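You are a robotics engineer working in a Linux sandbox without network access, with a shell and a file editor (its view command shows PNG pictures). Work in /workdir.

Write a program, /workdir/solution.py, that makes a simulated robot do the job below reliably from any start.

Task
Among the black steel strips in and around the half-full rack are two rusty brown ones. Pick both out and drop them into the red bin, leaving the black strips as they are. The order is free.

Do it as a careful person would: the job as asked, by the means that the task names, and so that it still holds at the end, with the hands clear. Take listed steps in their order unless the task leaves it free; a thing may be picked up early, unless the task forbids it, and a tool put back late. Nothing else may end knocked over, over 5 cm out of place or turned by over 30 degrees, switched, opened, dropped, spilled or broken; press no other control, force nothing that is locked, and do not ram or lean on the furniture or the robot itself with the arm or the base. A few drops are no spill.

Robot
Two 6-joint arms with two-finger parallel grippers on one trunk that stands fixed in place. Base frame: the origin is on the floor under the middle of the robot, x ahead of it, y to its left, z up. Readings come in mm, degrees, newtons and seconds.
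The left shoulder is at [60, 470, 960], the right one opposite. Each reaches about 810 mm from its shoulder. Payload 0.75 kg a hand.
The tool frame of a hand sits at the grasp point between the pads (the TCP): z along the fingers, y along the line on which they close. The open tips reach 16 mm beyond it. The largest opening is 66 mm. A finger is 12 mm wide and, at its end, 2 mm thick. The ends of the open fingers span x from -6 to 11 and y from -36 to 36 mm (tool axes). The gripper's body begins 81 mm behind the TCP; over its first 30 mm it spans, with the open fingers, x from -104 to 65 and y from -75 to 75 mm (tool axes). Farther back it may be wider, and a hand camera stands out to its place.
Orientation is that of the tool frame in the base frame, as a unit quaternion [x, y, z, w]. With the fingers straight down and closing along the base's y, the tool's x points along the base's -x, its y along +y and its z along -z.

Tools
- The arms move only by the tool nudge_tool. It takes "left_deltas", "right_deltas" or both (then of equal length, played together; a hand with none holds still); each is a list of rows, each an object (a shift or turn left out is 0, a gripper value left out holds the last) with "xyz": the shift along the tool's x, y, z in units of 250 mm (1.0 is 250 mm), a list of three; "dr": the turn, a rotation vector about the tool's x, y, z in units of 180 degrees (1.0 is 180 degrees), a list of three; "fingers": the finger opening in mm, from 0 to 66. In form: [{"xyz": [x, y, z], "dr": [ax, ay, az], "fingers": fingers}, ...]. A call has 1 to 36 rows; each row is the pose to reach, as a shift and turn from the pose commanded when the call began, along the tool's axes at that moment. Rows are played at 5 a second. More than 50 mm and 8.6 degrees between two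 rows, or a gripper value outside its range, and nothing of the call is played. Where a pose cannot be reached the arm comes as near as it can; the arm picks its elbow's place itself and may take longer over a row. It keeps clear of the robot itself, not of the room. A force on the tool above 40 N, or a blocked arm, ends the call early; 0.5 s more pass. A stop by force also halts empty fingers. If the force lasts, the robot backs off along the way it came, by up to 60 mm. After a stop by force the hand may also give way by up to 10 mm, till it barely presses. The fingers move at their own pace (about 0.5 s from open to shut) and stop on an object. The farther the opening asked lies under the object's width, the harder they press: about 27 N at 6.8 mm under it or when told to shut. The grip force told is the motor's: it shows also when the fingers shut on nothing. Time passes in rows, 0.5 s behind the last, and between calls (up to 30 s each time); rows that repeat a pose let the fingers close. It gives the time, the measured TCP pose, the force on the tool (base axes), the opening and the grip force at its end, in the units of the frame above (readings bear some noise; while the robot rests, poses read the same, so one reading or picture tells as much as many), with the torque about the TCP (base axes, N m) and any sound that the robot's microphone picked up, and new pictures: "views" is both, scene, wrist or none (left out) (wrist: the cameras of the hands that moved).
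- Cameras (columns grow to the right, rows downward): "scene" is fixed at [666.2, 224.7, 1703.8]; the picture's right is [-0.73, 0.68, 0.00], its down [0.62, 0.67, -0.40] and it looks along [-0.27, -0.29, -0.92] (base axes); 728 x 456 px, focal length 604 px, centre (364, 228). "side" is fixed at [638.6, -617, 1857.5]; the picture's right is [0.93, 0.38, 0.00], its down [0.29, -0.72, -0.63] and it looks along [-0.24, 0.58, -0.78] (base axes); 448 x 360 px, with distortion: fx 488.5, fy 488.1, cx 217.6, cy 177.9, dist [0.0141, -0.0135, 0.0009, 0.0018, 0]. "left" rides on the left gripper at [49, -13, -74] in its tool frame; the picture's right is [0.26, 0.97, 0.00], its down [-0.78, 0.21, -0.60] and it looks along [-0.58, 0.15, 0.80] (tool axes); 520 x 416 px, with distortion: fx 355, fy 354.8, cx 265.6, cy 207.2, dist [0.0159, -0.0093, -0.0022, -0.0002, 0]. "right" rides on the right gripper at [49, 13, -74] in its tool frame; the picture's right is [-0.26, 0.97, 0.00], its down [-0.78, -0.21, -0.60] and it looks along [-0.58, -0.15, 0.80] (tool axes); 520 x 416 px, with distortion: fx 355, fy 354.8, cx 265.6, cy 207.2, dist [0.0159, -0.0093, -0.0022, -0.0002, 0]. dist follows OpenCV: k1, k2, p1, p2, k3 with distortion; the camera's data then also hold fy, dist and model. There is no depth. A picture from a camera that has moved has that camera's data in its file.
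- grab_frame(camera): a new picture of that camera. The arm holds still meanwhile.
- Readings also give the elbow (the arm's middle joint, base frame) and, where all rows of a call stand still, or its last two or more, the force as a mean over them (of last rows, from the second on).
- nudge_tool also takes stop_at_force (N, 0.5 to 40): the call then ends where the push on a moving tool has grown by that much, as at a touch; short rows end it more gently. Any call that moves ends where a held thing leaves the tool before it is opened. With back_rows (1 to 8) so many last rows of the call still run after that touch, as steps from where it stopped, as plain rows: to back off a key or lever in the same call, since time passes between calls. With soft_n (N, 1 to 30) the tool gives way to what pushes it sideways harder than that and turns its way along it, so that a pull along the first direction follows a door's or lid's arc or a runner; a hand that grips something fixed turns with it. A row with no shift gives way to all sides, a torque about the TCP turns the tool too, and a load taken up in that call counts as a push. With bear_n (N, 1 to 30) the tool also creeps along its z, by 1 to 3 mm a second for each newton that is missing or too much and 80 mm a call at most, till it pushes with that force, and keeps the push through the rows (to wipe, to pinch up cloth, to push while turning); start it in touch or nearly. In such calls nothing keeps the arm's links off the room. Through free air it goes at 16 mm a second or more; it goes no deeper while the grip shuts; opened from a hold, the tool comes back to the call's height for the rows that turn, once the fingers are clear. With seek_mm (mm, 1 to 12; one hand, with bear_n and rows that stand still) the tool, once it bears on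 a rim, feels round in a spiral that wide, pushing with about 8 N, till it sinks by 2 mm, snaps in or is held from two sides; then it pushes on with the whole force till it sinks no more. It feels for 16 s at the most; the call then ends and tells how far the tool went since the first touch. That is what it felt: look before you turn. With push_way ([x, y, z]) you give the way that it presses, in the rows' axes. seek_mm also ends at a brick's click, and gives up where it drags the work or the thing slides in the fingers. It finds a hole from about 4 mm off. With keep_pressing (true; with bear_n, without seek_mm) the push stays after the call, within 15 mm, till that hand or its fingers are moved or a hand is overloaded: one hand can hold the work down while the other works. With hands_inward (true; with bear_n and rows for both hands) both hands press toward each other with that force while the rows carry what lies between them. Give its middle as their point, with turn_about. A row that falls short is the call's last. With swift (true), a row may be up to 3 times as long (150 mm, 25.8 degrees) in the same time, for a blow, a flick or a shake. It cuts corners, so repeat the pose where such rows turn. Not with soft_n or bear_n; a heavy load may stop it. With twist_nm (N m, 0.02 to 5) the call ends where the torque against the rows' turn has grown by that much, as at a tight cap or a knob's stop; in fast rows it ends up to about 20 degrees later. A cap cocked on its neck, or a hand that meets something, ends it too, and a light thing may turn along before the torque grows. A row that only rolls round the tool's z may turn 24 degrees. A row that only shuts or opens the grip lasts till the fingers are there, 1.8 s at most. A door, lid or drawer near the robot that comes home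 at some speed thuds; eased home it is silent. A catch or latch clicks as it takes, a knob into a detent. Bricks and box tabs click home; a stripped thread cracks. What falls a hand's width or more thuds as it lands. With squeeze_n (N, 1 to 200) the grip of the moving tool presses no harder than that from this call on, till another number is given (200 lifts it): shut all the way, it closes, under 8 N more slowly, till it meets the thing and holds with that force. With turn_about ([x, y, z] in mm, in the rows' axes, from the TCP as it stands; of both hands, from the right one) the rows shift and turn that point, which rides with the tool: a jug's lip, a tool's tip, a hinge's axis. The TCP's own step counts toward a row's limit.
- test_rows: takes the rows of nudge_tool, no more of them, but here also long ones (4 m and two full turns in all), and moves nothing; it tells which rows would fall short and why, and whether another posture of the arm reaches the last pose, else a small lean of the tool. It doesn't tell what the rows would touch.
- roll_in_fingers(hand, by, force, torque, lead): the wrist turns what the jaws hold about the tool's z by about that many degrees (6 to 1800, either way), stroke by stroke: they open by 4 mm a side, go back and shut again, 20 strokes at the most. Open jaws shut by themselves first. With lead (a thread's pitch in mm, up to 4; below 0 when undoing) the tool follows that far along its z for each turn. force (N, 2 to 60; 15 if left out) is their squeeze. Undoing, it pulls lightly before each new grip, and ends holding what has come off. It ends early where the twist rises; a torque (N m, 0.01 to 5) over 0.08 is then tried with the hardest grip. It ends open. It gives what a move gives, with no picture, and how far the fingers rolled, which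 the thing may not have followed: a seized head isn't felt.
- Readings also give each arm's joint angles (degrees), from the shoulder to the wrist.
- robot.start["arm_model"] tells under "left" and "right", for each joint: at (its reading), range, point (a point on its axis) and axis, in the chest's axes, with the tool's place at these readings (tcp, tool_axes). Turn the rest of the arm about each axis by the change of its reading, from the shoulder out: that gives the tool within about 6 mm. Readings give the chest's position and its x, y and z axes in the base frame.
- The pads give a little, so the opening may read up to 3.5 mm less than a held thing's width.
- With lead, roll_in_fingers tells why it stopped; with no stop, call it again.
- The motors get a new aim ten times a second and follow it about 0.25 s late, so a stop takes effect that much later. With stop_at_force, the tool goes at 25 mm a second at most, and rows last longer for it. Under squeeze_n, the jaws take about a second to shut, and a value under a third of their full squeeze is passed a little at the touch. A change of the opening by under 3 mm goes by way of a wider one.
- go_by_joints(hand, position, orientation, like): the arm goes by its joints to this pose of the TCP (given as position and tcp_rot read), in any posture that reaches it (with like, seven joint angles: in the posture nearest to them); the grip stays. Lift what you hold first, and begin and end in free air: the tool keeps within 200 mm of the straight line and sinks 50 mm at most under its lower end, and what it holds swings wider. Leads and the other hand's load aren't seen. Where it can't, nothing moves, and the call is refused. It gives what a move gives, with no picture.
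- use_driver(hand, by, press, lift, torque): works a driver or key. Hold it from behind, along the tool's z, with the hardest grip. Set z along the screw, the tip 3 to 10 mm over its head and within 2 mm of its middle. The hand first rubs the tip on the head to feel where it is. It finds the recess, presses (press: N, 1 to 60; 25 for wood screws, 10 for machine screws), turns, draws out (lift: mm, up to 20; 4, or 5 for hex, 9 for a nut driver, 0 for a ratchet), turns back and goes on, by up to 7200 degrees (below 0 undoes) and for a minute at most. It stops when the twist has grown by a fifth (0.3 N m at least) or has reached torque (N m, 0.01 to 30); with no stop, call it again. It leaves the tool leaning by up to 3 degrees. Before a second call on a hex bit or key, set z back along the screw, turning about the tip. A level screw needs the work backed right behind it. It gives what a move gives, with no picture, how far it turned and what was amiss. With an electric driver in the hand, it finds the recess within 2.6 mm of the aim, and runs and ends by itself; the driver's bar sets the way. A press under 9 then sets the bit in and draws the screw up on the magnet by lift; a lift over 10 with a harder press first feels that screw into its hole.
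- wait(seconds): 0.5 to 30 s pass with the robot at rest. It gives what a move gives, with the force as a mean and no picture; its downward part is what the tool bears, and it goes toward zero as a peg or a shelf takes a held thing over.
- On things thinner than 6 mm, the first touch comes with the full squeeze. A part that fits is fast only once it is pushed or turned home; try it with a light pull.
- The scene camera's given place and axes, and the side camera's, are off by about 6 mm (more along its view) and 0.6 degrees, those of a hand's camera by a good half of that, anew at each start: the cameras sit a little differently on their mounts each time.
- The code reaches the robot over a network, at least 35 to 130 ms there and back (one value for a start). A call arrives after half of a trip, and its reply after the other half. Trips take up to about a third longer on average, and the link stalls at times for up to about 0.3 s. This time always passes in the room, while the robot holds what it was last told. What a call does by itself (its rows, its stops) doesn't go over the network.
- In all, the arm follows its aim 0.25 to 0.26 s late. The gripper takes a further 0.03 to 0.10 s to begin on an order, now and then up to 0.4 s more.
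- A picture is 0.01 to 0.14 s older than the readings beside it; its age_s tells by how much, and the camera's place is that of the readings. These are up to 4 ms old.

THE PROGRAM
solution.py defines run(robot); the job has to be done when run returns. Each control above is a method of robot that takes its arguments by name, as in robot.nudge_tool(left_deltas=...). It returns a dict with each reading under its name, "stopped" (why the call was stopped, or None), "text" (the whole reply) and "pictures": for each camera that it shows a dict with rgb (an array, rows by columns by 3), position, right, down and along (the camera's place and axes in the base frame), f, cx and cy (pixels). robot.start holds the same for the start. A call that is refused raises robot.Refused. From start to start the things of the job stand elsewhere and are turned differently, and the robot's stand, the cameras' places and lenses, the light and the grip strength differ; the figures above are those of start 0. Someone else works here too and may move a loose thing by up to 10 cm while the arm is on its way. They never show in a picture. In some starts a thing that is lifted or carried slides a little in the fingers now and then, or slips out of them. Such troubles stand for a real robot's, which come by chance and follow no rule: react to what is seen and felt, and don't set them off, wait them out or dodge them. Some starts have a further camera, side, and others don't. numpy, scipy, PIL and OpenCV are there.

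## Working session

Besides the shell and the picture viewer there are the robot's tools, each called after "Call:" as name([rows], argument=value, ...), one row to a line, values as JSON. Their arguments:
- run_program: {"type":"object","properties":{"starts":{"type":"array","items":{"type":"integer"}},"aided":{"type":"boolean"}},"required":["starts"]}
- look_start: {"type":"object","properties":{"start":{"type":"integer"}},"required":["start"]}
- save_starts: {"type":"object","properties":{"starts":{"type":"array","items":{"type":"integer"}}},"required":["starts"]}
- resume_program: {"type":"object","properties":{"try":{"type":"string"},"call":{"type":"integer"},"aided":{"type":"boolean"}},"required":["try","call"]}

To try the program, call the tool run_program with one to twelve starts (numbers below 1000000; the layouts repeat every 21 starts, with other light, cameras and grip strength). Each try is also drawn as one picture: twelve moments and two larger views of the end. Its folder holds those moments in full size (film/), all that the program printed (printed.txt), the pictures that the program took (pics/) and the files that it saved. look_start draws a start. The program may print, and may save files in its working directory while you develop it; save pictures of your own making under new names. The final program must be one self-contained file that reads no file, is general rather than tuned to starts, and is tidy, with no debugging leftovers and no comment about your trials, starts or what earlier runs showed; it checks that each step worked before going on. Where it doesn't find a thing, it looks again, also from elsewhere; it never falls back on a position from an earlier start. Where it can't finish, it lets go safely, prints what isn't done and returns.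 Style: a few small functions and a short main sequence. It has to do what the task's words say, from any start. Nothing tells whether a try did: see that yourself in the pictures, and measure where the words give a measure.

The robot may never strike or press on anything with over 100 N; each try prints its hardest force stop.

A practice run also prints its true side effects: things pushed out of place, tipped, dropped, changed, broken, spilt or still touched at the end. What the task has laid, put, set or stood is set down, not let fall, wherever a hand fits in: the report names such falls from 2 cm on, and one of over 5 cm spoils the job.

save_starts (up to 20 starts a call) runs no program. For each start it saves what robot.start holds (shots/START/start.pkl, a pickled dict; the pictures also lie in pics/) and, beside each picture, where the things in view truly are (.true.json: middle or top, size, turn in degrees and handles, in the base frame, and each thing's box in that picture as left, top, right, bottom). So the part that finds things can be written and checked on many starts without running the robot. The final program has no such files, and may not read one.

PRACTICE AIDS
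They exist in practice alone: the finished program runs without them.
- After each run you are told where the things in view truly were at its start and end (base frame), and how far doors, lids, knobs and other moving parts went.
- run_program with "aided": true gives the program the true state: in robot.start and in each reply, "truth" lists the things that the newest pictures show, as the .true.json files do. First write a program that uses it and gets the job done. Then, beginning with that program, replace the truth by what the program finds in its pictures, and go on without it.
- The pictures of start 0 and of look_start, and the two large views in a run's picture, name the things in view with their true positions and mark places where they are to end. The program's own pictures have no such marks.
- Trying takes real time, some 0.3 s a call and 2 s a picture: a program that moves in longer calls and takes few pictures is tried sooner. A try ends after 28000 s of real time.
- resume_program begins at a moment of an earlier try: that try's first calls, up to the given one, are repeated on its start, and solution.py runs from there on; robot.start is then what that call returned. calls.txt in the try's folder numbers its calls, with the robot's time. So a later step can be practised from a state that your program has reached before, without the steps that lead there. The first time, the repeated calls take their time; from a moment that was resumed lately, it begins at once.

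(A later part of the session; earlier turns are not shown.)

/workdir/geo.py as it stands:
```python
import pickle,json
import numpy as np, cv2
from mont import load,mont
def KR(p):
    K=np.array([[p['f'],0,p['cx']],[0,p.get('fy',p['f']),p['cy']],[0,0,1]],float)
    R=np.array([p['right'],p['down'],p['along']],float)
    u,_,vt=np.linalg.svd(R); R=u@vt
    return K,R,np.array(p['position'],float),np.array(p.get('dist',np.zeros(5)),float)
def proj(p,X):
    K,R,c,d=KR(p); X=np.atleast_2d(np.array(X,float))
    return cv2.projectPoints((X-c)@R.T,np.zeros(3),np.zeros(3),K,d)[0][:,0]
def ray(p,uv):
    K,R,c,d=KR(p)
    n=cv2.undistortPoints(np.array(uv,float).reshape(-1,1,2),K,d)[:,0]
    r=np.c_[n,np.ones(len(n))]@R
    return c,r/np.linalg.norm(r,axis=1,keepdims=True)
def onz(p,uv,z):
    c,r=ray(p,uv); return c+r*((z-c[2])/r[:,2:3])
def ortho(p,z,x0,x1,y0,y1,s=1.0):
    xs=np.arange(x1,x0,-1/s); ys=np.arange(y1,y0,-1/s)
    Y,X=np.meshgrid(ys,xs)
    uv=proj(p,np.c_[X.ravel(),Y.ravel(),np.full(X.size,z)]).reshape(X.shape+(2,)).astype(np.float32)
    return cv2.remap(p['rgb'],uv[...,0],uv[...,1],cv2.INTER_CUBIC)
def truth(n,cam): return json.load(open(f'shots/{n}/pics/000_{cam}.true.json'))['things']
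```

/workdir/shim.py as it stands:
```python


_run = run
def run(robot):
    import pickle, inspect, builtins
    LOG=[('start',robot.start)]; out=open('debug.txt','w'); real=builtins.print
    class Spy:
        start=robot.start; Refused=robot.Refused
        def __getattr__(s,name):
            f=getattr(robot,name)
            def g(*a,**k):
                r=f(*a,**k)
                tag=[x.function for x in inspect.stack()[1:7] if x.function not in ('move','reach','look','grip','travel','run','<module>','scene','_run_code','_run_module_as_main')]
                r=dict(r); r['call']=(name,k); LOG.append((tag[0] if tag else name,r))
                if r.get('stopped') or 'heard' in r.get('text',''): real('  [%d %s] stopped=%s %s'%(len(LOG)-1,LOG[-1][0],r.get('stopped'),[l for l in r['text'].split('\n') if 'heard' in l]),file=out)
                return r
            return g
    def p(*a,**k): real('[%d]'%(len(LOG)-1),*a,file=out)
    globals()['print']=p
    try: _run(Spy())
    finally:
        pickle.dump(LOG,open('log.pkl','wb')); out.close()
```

View /tmp/o.png

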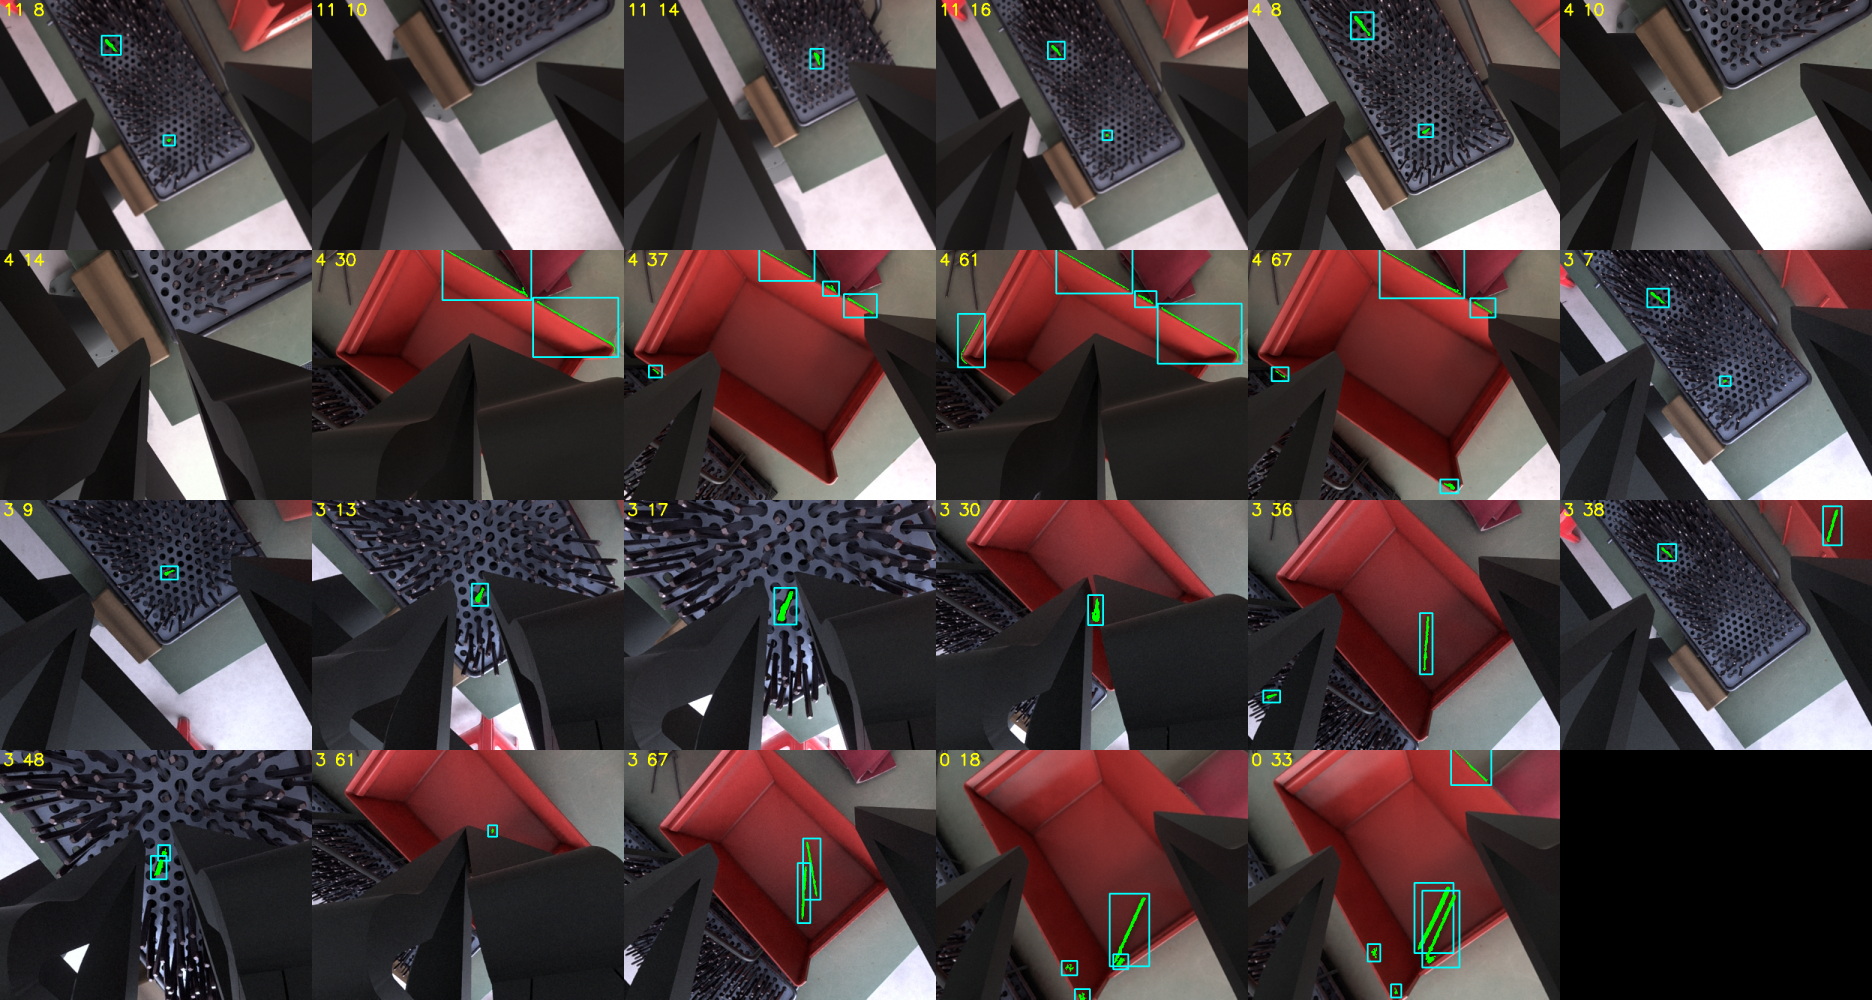

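```bash
cd /workdir && ls && cat build.py && cat src/a_head.py src/b_see.py
```

```text
__pycache__
build.py
devlib.py
geo.py
kin.py
lat.py
main.py
mont.py
pics
runs
shim.py
shots
showlog.py
solution.py
src
start0
summ.py
t_col.py
t_park.py
t_rust.py
t_scene.py
import glob,sys
code=''.join(open(f).read() for f in sorted(glob.glob('/workdir/src/*.py')))
open('/workdir/main.py','w').write(code)
if len(sys.argv)>1: open('/workdir/solution.py','w').write(code+(open('/workdir/shim.py').read() if sys.argv[1]=='dev' else ''))
"""Pick the two rusty strips out of the rack and drop them into the red bin.

The scene camera finds the rack and the bin. The right hand does the work, leaning away from its
shoulder so that its camera looks down on the fingertips. The rack's hole pattern tells how that
camera truly stands, which the motors' readings do not. Lengths are in mm, angles in degrees.
"""
import copy

import cv2
import numpy as np
from scipy import ndimage
from scipy.optimize import least_squares, minimize
from scipy.spatial.transform import Rotation

# The things.
TABLE_Z, PLATE_Z, TIP_Z, RIM_Z = 740.0, 790.0, 830.0, 865.0
STRIP_LENGTH = 85.0
RACK_HALF = np.array([65.0, 290.0])
BIN_HALF = np.array([75.0, 117.0])
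PITCH = 10.0
HOLE_GRID = PITCH * np.array([[1.0, 0.0], [0.5, 0.75 ** 0.5]])
HOOK_LINE = [(78, 740), (78, 1140), (33, 1205), (33, 1300), (-27, 1300), (-27, 1250)]

# The robot.
SHOULDER = np.array([60.0, -470.0, 960.0])
HAND_LENGTH, WRIST_REACH = 200.0, 590.0
FINGER_APEX = np.array([6.0, 0.0, 16.0])
PARK_Z = 1000.0
OPEN, NARROW = 66.0, 14.0
UP = np.array([0.0, 0.0, 1.0])


# ---------------------------------------------------------------- seeing

class View:
    """A picture and the pose of the camera that took it."""

    def __init__(self, picture):
        self.rgb = picture["rgb"].astype(np.float32)
        self.pos = np.array(picture["position"], float)
        self.rot = Rotation.from_matrix(np.array([picture[k] for k in ("right", "down", "along")]).T)
        self.focal = np.array([picture["f"], picture.get("fy", picture["f"])], float)
        self.centre = np.array([picture["cx"], picture["cy"]], float)
        self.dist = np.array(picture.get("dist", np.zeros(5)), float)

    def moved(self, turn, shift):
        other = copy.copy(self)
        other.rot, other.pos = turn * self.rot, self.pos + shift
        return other

    def project(self, points):
        q = self.rot.inv().apply(np.reshape(points, (-1, 3)) - self.pos)
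        x, y = np.clip(q[:, :2] / np.maximum(q[:, 2:], 1.0), -1.3, 1.3).T
        k1, k2, p1, p2, k3 = self.dist
        r2 = x * x + y * y
        gain = 1 + r2 * (k1 + r2 * (k2 + r2 * k3))
        bent = np.c_[x * gain + 2 * p1 * x * y + p2 * (r2 + 2 * x * x),
                     y * gain + 2 * p2 * x * y + p1 * (r2 + 2 * y * y)]
        return bent * self.focal + self.centre

    def rays(self, pixels):
        flat = (np.reshape(pixels, (-1, 1, 2)) - self.centre) / self.focal
        flat = cv2.undistortPoints(flat, np.eye(3), self.dist)[:, 0]
        rays = self.rot.apply(np.c_[flat, np.ones(len(flat))])
        return rays / np.linalg.norm(rays, axis=1, keepdims=True)

    def on_level(self, pixels, z):
        rays = self.rays(pixels)
        return self.pos + rays * (z - self.pos[2]) / rays[:, 2:]

    def plan(self, layer, middle, z, half, step):
        """A layer of the picture as a map of the level z: columns along x, rows along y."""
        span = np.arange(-half, half + step / 2, step)
        x, y = np.meshgrid(middle[0] + span, middle[1] + span)
        pixels = self.project(np.c_[x.ravel(), y.ravel(), np.full(x.size, z)])
        return cv2.remap(layer, pixels.reshape(*x.shape, 2).astype(np.float32), None, cv2.INTER_LINEAR)


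class Box:
    """An upright box seen from above; its own x runs across it and its own y along it."""

    def __init__(self, x, y, yaw, half):
        self.middle, self.half = np.array([x, y], float), half
        self.yaw = (yaw + 90) % 180 - 90
        self.axes = Rotation.from_euler("z", self.yaw, degrees=True).as_matrix()[:2, :2]

    def at(self, across, along, z):
        return np.r_[self.middle + self.axes @ [across, along], z]

    def local(self, points):
        return (np.asarray(points)[..., :2] - self.middle) @ self.axes

    def outside(self, points):
        """How far points lie outside the outline; negative inside."""
        return (np.abs(self.local(points)) - self.half).max(axis=-1)

    def corners(self, z, grow=0.0):
        return [self.at(*(self.half + grow) * s, z) for s in ((1, 1), (1, -1), (-1, -1), (-1, 1))]


def blur(image, sigma):
    return cv2.GaussianBlur(image, (0, 0), sigma)


def search_box(view, evidence, z, half):
    """The box on the level z, within the robot's reach, that holds the most evidence."""
    middle, span, step = np.array([450.0, 50.0]), 600, 5
    plan = view.plan(evidence, middle, z, span, step)
    cells = np.arange(-60, 61) * step
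    cells = np.dstack(np.meshgrid(cells, cells))
    best = (-np.inf, None)
    for yaw in range(-90, 90, 3):
        inside = (Box(0, 0, yaw, half).outside(cells) < 0).astype(np.float32)
        score = cv2.filter2D(plan, -1, inside / inside.sum(), borderType=cv2.BORDER_CONSTANT)
        score[:, :75] = -np.inf
        _, top, _, cell = cv2.minMaxLoc(score)
        if top > best[0]:
            best = (top, Box(*(middle - span + np.array(cell) * step), yaw, half))
    return best


def find_rack(view):
    """The rack is the long patch that is both bluish and finely patterned."""
    _, green, blue = cv2.split(blur(view.rgb, 2.0))
    bluish = (blue - green) / (blue + green + 10)
    grey = np.log(view.rgb.mean(axis=2) + 15)
    pattern = cv2.medianBlur(blur(np.abs(blur(grey, 0.6) - blur(grey, 2.0)), 1.0), 5)
    bluish -= np.median(bluish)
    evidence = np.clip(bluish / 0.04, 0, 1) * np.clip(pattern / 0.015 - 1, 0, 1)
    floor = ndimage.maximum_filter(ndimage.minimum_filter(grey, 7) > np.log(135), 35)
    evidence[floor | (bluish < -0.01)] = -0.5
    score, rack = search_box(view, evidence, PLATE_Z, RACK_HALF)
    return rack if score > 0.1 else None


def is_red(rgb):
    red, green, blue = cv2.split(rgb)
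    return (red > 1.55 * green + 4) & (np.abs(blue - green) < 0.13 * (red - green) + 2)


def outline_mask(view, points):
    hull = cv2.convexHull(np.round(view.project(points) * 16).astype(np.int32))
    return cv2.fillConvexPoly(np.zeros(view.rgb.shape[:2], np.uint8), hull, 1, shift=4) > 0


def find_bin(view):
    """Fit the bin's outline to the red in the picture; what is as dark as an arm may hide it."""
    rgb = blur(view.rgb, 1.0)
    red = is_red(rgb)
    grey = np.ptp(rgb, axis=2) < 0.08 * rgb.max(axis=2) + 3
    evidence = np.where(red, 1.0, np.where(grey & (rgb.max(axis=2) < 90), -0.15, -1.0)).astype(np.float32)

    def outline(pose):
        box = Box(*pose, BIN_HALF)
        return outline_mask(view, box.corners(RIM_Z) + box.corners(TABLE_Z, -4))

    _, rough = search_box(view, evidence, (TABLE_Z + RIM_Z) / 2, BIN_HALF)
    first = np.r_[rough.middle, rough.yaw]
    pose = minimize(lambda pose: -evidence[outline(pose)].sum(), first, method="Nelder-Mead",
                    options={"initial_simplex": first + 12 * np.eye(4, 3), "xatol": 0.5, "fatol": 20}).x
    return Box(*pose, BIN_HALF) if red[outline(pose)].mean() > 0.45 else None


def find_holes(view, middle):
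    """Places of the dark round holes in the rack's plate, as this view's pose has them."""
    half, step = 90, 1 / 3
    plan = view.plan(np.log(view.rgb.mean(axis=2) + 12), middle, PLATE_Z, half, step)
    radius = np.hypot(*np.mgrid[-15:16, -15:16]) * step
    match = cv2.matchTemplate(plan, blur(np.float32(radius > 3), 1.5), cv2.TM_CCOEFF_NORMED,
                              mask=np.float32(radius < 5.2))
    match = np.where(np.abs(match) <= 1, match, 0)
    peak = (match == ndimage.maximum_filter(match, 15)) & (match > 0.7)
    row, col = np.argwhere(peak[1:-1, 1:-1]).T + 1

    def between(before, after):
        return (before - after) / (2 * (before + after - 2 * match[row, col]) - 1e-9)

    cells = np.c_[col + between(match[row, col - 1], match[row, col + 1]),
                  row + between(match[row - 1, col], match[row + 1, col])]
    return middle[:2] - half + (cells + 15) * step


def snap_to_grid(holes, middle):
    """Grow a regular grid from a well-surrounded hole: the holes that fit, and their ideal places."""
    spots = holes @ [1, 1j]
    links = spots[None] - spots[:, None]
    neighbours = np.abs(np.abs(links) - PITCH) < 0.25 * PITCH
    seed = np.argmax(neighbours.sum(axis=1) - np.linalg.norm(holes - middle[:2], axis=1) / 25)
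    if neighbours[seed].sum() < 3:
        return None
    local = links[neighbours & (np.abs(links[seed]) < 20)[:, None]]
    heading = np.exp(1j * np.angle((local ** 6).sum()) / 6)
    grid = links[seed] / heading * PITCH / np.abs(local).mean()
    grid, seen = np.c_[grid.real, grid.imag], holes - holes[seed]
    for reach, slack in ((22, 3), (32, 2), (45, 1.5), (65, 1.2), (100, 1), (150, 0.7), (150, 0.6)):
        ideal = np.round(grid @ np.linalg.inv(HOLE_GRID)) @ HOLE_GRID
        fits = (np.linalg.norm(grid - ideal, axis=1) < slack) & (np.abs(links[seed]) < reach)
        if fits.sum() < (6 if reach < 40 else 12):
            return None
        if reach < 40:
            affine = np.c_[seen, np.ones(len(seen))]
            grid = affine @ np.linalg.lstsq(affine[fits], ideal[fits], rcond=None)[0]
        else:
            warp = cv2.findHomography(seen[fits], ideal[fits])[0]
            if warp is None:
                return None
            grid = cv2.perspectiveTransform(seen[None], warp)[0]
    ideal = ideal[fits] @ [1, 1j] * heading + spots[seed]
    return holes[fits], np.c_[ideal.real, ideal.imag]


def true_view(view, middle):
    """The view with its tilt and height set right by the holes around a point, or None."""
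    holes = find_holes(view, middle)
    grid = snap_to_grid(holes, middle) if len(holes) >= 12 else None
    if grid is None:
        return None
    seen, ideal = (np.c_[points, np.full(len(points), PLATE_Z)] for points in grid)
    pixels = view.project(seen)

    def posed(x):
        return view.moved(Rotation.from_rotvec(x[:3] / 100), x[3:])

    fit = least_squares(lambda x: (posed(x).project(ideal) - pixels).ravel(), np.zeros(6),
                        loss="soft_l1", f_scale=0.5)
    plausible = np.linalg.norm(fit.x[:3]) < 20 and abs(fit.x[5]) < 30 and np.std(fit.fun) < 1.5
    return posed(fit.x) if plausible else None


def rusty_patches(view):
    """The pixels of each thin rusty patch: redder than wood, yellower than the bin."""
    red, green, blue = cv2.split(blur(view.rgb, 0.8))
    light = (red + green + blue) / 3 + 10
    rust = np.minimum(red - green, 3 * (green - blue)) / light
    width = int(np.clip(4000 / max(view.pos[2] - TIP_Z, 1), 15, 51)) | 1
    around = cv2.morphologyEx(blur(rust, 1.5), cv2.MORPH_OPEN, np.ones((width, width), np.uint8))
    thin = rust - np.maximum(around, 0)
    count, labels = cv2.connectedComponents(np.uint8((thin > 0.13) & (green - blue < 0.75 * (red - green))))
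    strong = np.bincount(labels[(rust > 0.3) & (thin > 0.22)], minlength=count)
    return [np.argwhere(labels == k)[:, ::-1] for k in range(1, count) if strong[k] >= 3]


def standing_tips(view, rack):
    """Where the tips of rusty strips standing in the rack are."""
    tips = []
    for patch in rusty_patches(view):
        points = view.on_level(patch, TIP_Z)
        out = np.linalg.norm((points - view.pos)[:, :2], axis=1)
        tip = points[out > out.max() - 3].mean(axis=0)
        if rack.outside(tip) < 10:
            tips.append(tip)
    return tips
```

```bash
cd /workdir && cat src/c_move.py src/d_job.py shim.py showlog.py t_rust.py
```

```text
# ---------------------------------------------------------------- moving

class Trouble(Exception):
    """A step did not work."""


class Arm:
    """One arm. Each move is reckoned from the measured pose, so repeating it takes up the joints' lag."""

    def __init__(self, robot, side):
        self.robot, self.side = robot, side
        self.mount_shift = np.zeros(3)
        self.take(robot.start)

    def take(self, reply):
        self.reply = reply
        self.pos = np.array(reply[self.side + "_position"], float)
        self.rot = Rotation.from_quat(reply[self.side + "_tcp_rot"])

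    def move(self, pos, rot=None, fingers=None, pace=25.0, rest=0, **options):
        """Go in a straight line, at most pace mm a row. True if nothing stopped the move."""
        shift = self.rot.inv().apply(pos - self.pos)
        turn = np.zeros(3) if rot is None else (self.rot.inv() * rot).as_rotvec(degrees=True)
        count = int(max(np.linalg.norm(shift) / pace, np.linalg.norm(turn) / 7)) + 1
        count = min(count, 36 - rest)
        grip = {} if fingers is None else {"fingers": fingers}
        rows = [{"xyz": list(shift * part / 250), "dr": list(turn * part / 180), **grip}
                for part in np.minimum(np.arange(1, count + rest + 1) / count, 1)]
        self.take(self.robot.nudge_tool(**{self.side + "_deltas": rows}, **options))
        return not self.reply["stopped"]

    def reach(self, pos, rot=None, within=8.0, **options):
        """Move until the readings are near the aim."""
        for _ in range(4):
            if not self.move(pos, rot, **options):
                raise Trouble(f"the {self.side} arm was stopped: {self.reply['stopped']}")
            if np.linalg.norm(self.pos - pos) < within:
                return
        if np.linalg.norm(self.pos - pos) > within + 15:
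            raise Trouble(f"the {self.side} arm falls short of its aim")

    def grip(self, fingers, **options):
        self.move(self.pos, fingers=fingers, rest=4, **options)

    def look(self):
        view = View(self.robot.grab_frame(camera=self.side)["pictures"][self.side])
        return view.moved(Rotation.identity(), self.rot.apply(self.mount_shift))


def hand_turn(heading, tilt):
    """Fingers down and leaning toward the heading by tilt, with the camera on the heading's side."""
    return Rotation.from_euler("ZYX", [heading, -tilt, 180], degrees=True)


def stance(pos, tilt, error=Rotation.identity()):
    """The hand's turn at pos: leaning away from the shoulder by tilt, or more if reach needs it."""
    away = pos - SHOULDER
    heading = np.degrees(np.arctan2(away[1], away[0])) + 12
    for tilt in range(tilt, 71):
        rot = error.inv() * hand_turn(heading, tilt)
        if np.linalg.norm(away - HAND_LENGTH * rot.apply(UP)) < WRIST_REACH:
            break
    return rot


def hook_points(rack):
    line = [rack.at(across, 0, z) for across, z in HOOK_LINE]
    return np.vstack([np.linspace(a, b, 30) for a, b in zip(line, line[1:])])


def park(arm, rack):
    """Take the left hand out of the way, by the route that keeps farthest from the rack's hook."""
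    hook = hook_points(rack)
    hull = np.array([(0, 0, 0), (0, 70, -100), (0, -70, -100), (-60, 0, -120), (-120, 0, -100),
                     (-120, 0, -140), (60, 0, -90), (0, 0, -160), (0, 0, -220)])
    x, y, z = arm.pos
    back, aside = min(x, rack.middle[0] - 140), max(y, rack.middle[1] + 160)

    def clearance(route):
        path = np.vstack([np.linspace(a, b, 15)[1:] for a, b in zip([arm.pos] + route, route)])
        body = path[:, None] + arm.rot.apply(hull)
        return np.linalg.norm(body.reshape(-1, 1, 3) - hook, axis=2).min()

    routes = [[np.array([x, aside, z])], [np.array([back, y, PARK_Z]), np.array([back, aside, PARK_Z])]]
    for stop in max(routes, key=clearance):
        arm.reach(stop, within=20)


# ---------------------------------------------------------------- the job

CARRY_Z = 975.0


def scene(robot):
    return View(robot.grab_frame(camera="scene")["pictures"]["scene"])


def travel(arm, pos, tilt, **options):
    if arm.pos[2] < CARRY_Z - 15:
        high = np.r_[arm.pos[:2], CARRY_Z]
        arm.reach(high, stance(high, tilt), within=15, **options)
    arm.reach(pos, stance(pos, tilt), within=30, **options)


def drop_spot(bin_, z):
    return min((bin_.at(0, along, z) for along in (-40, 40)), key=lambda spot: np.linalg.norm(spot - SHOULDER))


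def sight_fingers(arm, bin_):
    travel(arm, drop_spot(bin_, CARRY_Z), 35, fingers=0)
    arm.grip(0)
    arm.look()


def survey(arm, rack):
    for along in (-220, -140, -70):
        travel(arm, rack.at(0, along, CARRY_Z), 35, fingers=OPEN)
        view = arm.look()
        tips = standing_tips(view, rack)
        print("survey", np.round(tips))
        if tips:
            return min(tips, key=lambda tip: np.linalg.norm(tip - SHOULDER))


def locate(arm, rack, near):
    view = arm.look()
    true = true_view(view, near)
    if true is None:
        print("no grid")
        true = view
    error = true.rot * view.rot.inv()
    offset = arm.pos - (true.pos + error.apply(arm.pos - view.pos))
    tips = [tip + offset for tip in standing_tips(true, rack)]
    tip = min(tips, key=lambda tip: np.linalg.norm(tip - near), default=None)
    if tip is None or np.linalg.norm(tip - near) > 45:
        raise Trouble("the strip is lost from sight")
    print("locate", np.round(tip, 1), np.round(tip - arm.pos, 1), np.round(error.as_rotvec(degrees=True), 1))
    return tip, error


def draw_out(arm):
    start, rot = arm.pos, arm.rot
    axis = np.cross(start - SHOULDER, UP)
    swing = Rotation.from_rotvec(1.8 * axis / np.linalg.norm(axis), degrees=True)
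    arm.move(SHOULDER + swing.apply(start - SHOULDER), swing * rot)
    for _ in range(20):
        risen = arm.pos[2] - start[2]
        print("  lift", np.round(arm.pos - start, 1), arm.reply["right_ft_force"], arm.reply["stopped"])
        if risen > 52:
            return
        arm.move(start + UP * (risen + (5 if risen < 5 else 16)), rot, pace=6)


def pick(arm, rack, tip):
    arm.reach(tip + 85 * UP, stance(tip + 85 * UP, 15), within=15, fingers=OPEN)
    tip, error = locate(arm, rack, tip)
    rot = stance(tip + 55 * UP, 15, error)
    arm.reach(tip + 55 * UP, rot, pace=12)
    tip, error = locate(arm, rack, tip)
    arm.move(tip + 35 * UP, rot, fingers=NARROW, pace=8, rest=2)
    for height in (19, -4):
        tip, error = locate(arm, rack, tip)
        arm.move(tip + height * UP, rot, pace=6)
    locate(arm, rack, tip)
    arm.grip(0)
    draw_out(arm)


def deliver(robot, arm, rack):
    bin_ = find_bin(scene(robot))
    travel(arm, drop_spot(bin_, CARRY_Z), 20)
    again = find_bin(scene(robot))
    print("bin", bin_.middle, again and again.middle)
    arm.look()
    spot = drop_spot(again or bin_, 905)
    arm.reach(spot, stance(spot + 70 * UP, 20), within=12)
    arm.grip(30)
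    print("heard", "thud" in arm.reply["text"])
    travel(arm, drop_spot(bin_, CARRY_Z), 35, fingers=OPEN)
    arm.look()


def run(robot):
    arm = Arm(robot, "right")
    view = View(robot.start["pictures"]["scene"])
    park(Arm(robot, "left"), find_rack(view))
    view = scene(robot)
    rack, bin_ = find_rack(view), find_bin(view)
    try:
        sight_fingers(arm, bin_)
        for _ in range(2):
            tip = survey(arm, rack)
            if tip is None:
                raise Trouble("none seen")
            pick(arm, rack, tip)
            deliver(robot, arm, rack)
    except Trouble as trouble:
        print("TROUBLE", trouble)
        arm.grip(OPEN)
        travel(arm, np.r_[arm.pos[:2], CARRY_Z], 35)
        arm.look()
        survey(arm, rack)


_run = run
def run(robot):
    import pickle, inspect, builtins
    LOG=[('start',robot.start)]; out=open('debug.txt','w'); real=builtins.print
    class Spy:
        start=robot.start; Refused=robot.Refused
        def __getattr__(s,name):
            f=getattr(robot,name)
            def g(*a,**k):
                r=f(*a,**k)
                tag=[x.function for x in inspect.stack()[1:7] if x.function not in ('move','reach','look','grip','travel','run','<module>','scene','_run_code','_run_module_as_main')]
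                r=dict(r); r['call']=(name,k); LOG.append((tag[0] if tag else name,r))
                if r.get('stopped') or 'heard' in r.get('text',''): real('  [%d %s] stopped=%s %s'%(len(LOG)-1,LOG[-1][0],r.get('stopped'),[l for l in r['text'].split('\n') if 'heard' in l]),file=out)
                return r
            return g
    def p(*a,**k): real('[%d]'%(len(LOG)-1),*a,file=out)
    globals()['print']=p
    try: _run(Spy())
    finally:
        pickle.dump(LOG,open('log.pkl','wb')); out.close()
import sys,pickle
from geo import *
def getlog(d): return pickle.load(open(d+'/log.pkl','rb'))
if __name__=='__main__':
    L=getlog(sys.argv[1]); cols=int(sys.argv[2]); sc=float(sys.argv[3]); tags=sys.argv[4:]
    ims=[]
    for k,(t,r) in enumerate(L):
        if 'right' in r.get('pictures',{}) and (not tags or any(t.startswith(a) for a in tags) or str(k) in tags):
            i=cv2.resize(r['pictures']['right']['rgb'][:,:,::-1],None,fx=sc,fy=sc,interpolation=cv2.INTER_AREA if sc<1 else cv2.INTER_CUBIC); cv2.putText(i,'%d %s'%(k,t),(5,15),0,0.5,(0,255,255),1); ims.append(i)
    cv2.imwrite('/tmp/o.png',mont(ims,cols))
from main import *
from geo import mont
from showlog import getlog
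import sys
ims=[]
def show(tag,p):
    v=View(p); i=p['rgb'][:,:,::-1].copy()
    for q in rusty_patches(v):
        i[q[:,1],q[:,0]]=(0,255,0); l,u=q.min(0); r,d=q.max(0); cv2.rectangle(i,(l-6,u-6),(r+6,d+6),(255,255,0),2)
    cv2.putText(i,tag,(5,25),0,0.9,(0,255,255),2); ims.append(cv2.resize(i,None,fx=SC,fy=SC,interpolation=cv2.INTER_AREA))
SC=float(sys.argv[1]); cols=int(sys.argv[2])
for a in sys.argv[3:]:
    d,ks=a.split(':'); L=getlog('runs/'+d)
    for k,(t,r) in enumerate(L):
        if 'right' in r.get('pictures',{}) and (str(k) in ks.split(',') or t in ks.split(',')): show('%s %d'%(d[9:],k),r['pictures']['right'])
cv2.imwrite('/tmp/o.png',mont(ims,cols))
```

```bash
cd /workdir && python3 build.py dev && ls runs && cat summ.py geo.py devlib.py | head -80
```

```text
003_start0
004_start0
004_start11
005_start11
005_start3
005_start4
006_start11
006_start3
006_start4
import pickle,json,glob,os
import numpy as np, cv2
for n in sorted(int(os.path.basename(d)) for d in glob.glob('shots/*')):
    try: s=pickle.load(open(f'shots/{n}/start.pkl','rb'))
    except Exception as e: print(n,e); continue
    th={}
    for f in glob.glob(f'shots/{n}/pics/*.true.json'):
        for t in json.load(open(f))['things']:
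            if t['name']!='racked strip': th[(t['name'],tuple(t['centre']))]=t
    print(n,[k for k in ('scene','side','left','right') if k in s['pictures']],s['left_position'],s['right_position'],s['chest position'],s['pictures']['scene']['position'],s['pictures']['scene']['f'])
    for k,t in sorted(th.items()): print('    ',t['name'],t['centre'],t['size'],t['yaw'],t['tilt'],t['foot_top_z'])
import pickle,json
import numpy as np, cv2
from mont import load,mont
def KR(p):
    K=np.array([[p['f'],0,p['cx']],[0,p.get('fy',p['f']),p['cy']],[0,0,1]],float)
    R=np.array([p['right'],p['down'],p['along']],float)
    u,_,vt=np.linalg.svd(R); R=u@vt
    return K,R,np.array(p['position'],float),np.array(p.get('dist',np.zeros(5)),float)
def proj(p,X):
    K,R,c,d=KR(p); X=np.atleast_2d(np.array(X,float))
    return cv2.projectPoints((X-c)@R.T,np.zeros(3),np.zeros(3),K,d)[0][:,0]
def ray(p,uv):
    K,R,c,d=KR(p)
    n=cv2.undistortPoints(np.array(uv,float).reshape(-1,1,2),K,d)[:,0]
    r=np.c_[n,np.ones(len(n))]@R
    return c,r/np.linalg.norm(r,axis=1,keepdims=True)
def onz(p,uv,z):
    c,r=ray(p,uv); return c+r*((z-c[2])/r[:,2:3])
def ortho(p,z,x0,x1,y0,y1,s=1.0):
    xs=np.arange(x1,x0,-1/s); ys=np.arange(y1,y0,-1/s)
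    Y,X=np.meshgrid(ys,xs)
    uv=proj(p,np.c_[X.ravel(),Y.ravel(),np.full(X.size,z)]).reshape(X.shape+(2,)).astype(np.float32)
    return cv2.remap(p['rgb'],uv[...,0],uv[...,1],cv2.INTER_CUBIC)
def truth(n,cam): return json.load(open(f'shots/{n}/pics/000_{cam}.true.json'))['things']
import pickle, numpy as np, cv2
from scipy.spatial.transform import Rotation as Rot
LOG=[]
def log(tag,r):
    LOG.append((tag,r))
def save():
    pickle.dump(LOG,open('log.pkl','wb'))
def hand_rot(az,tilt):
    a,t=np.radians([az,tilt]); o=np.array([np.cos(a),np.sin(a),0]); up=np.array([0,0,1.])
    z=o*np.sin(t)-up*np.cos(t); x=o*np.cos(t)+up*np.sin(t)
    return Rot.from_matrix(np.c_[x,np.cross(z,x),z])
class Arm:
    def __init__(s,robot,side):
        s.robot,s.side=robot,side; s.read(robot.start); s.cp,s.cr=s.p.copy(),s.r
    def read(s,r):
        s.last=r; s.p=np.array(r[s.side+'_position'],float); s.r=Rot.from_quat(r[s.side+'_tcp_rot'])
    def rows(s,way,step=30,turn=7,fingers=None):
        rows=[]; p0,r0=s.cp,s.cr
        for p,r in way:
            p=np.array(p,float); rv=(r0.inv()*r).as_rotvec()
            n=max(1,int(np.ceil(max(np.linalg.norm(p-p0)/step,np.degrees(np.linalg.norm(rv))/turn))))
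            for k in range(1,n+1):
                pk=p0+(p-p0)*k/n; rk=r0*Rot.from_rotvec(rv*k/n)
                row={'xyz':(s.cr.inv().apply(pk-s.cp)/250).tolist(),'dr':((s.cr.inv()*rk).as_rotvec()/np.pi).tolist()}
                if fingers is not None: row['fingers']=fingers
                rows.append(row)
            p0,r0=p,r
        return rows
    def go(s,way,tag='',step=30,turn=7,fingers=None,hold=0,**kw):
        rows=s.rows(way,step,turn,fingers); rows+=[rows[-1]]*hold
        r=s.robot.nudge_tool(**{s.side+'_deltas':rows},**kw)
        s.cp,s.cr=np.array(way[-1][0],float),way[-1][1]; s.read(r); r['cmd']=(s.cp.copy(),s.cr.as_quat()); log(tag,r)
        print(tag,'t',r['time'],'err',np.round(s.p-s.cp,1),np.round(np.degrees((s.r*s.cr.inv()).as_rotvec()),1),'F',r[s.side+'_ft_force'],'w',r[s.side+'_width'],'q',r[s.side+'_joint angles'],r['stopped'])
        return r
def park_left(robot):
    L=Arm(robot,'left'); p=L.p
    if p[0]<330: L.go([((170,p[1],p[2]),L.r),((170,p[1]+130,p[2]),L.r)],'left')
    else: L.go([((p[0],p[1]+150,p[2]),L.r)],'left')
```

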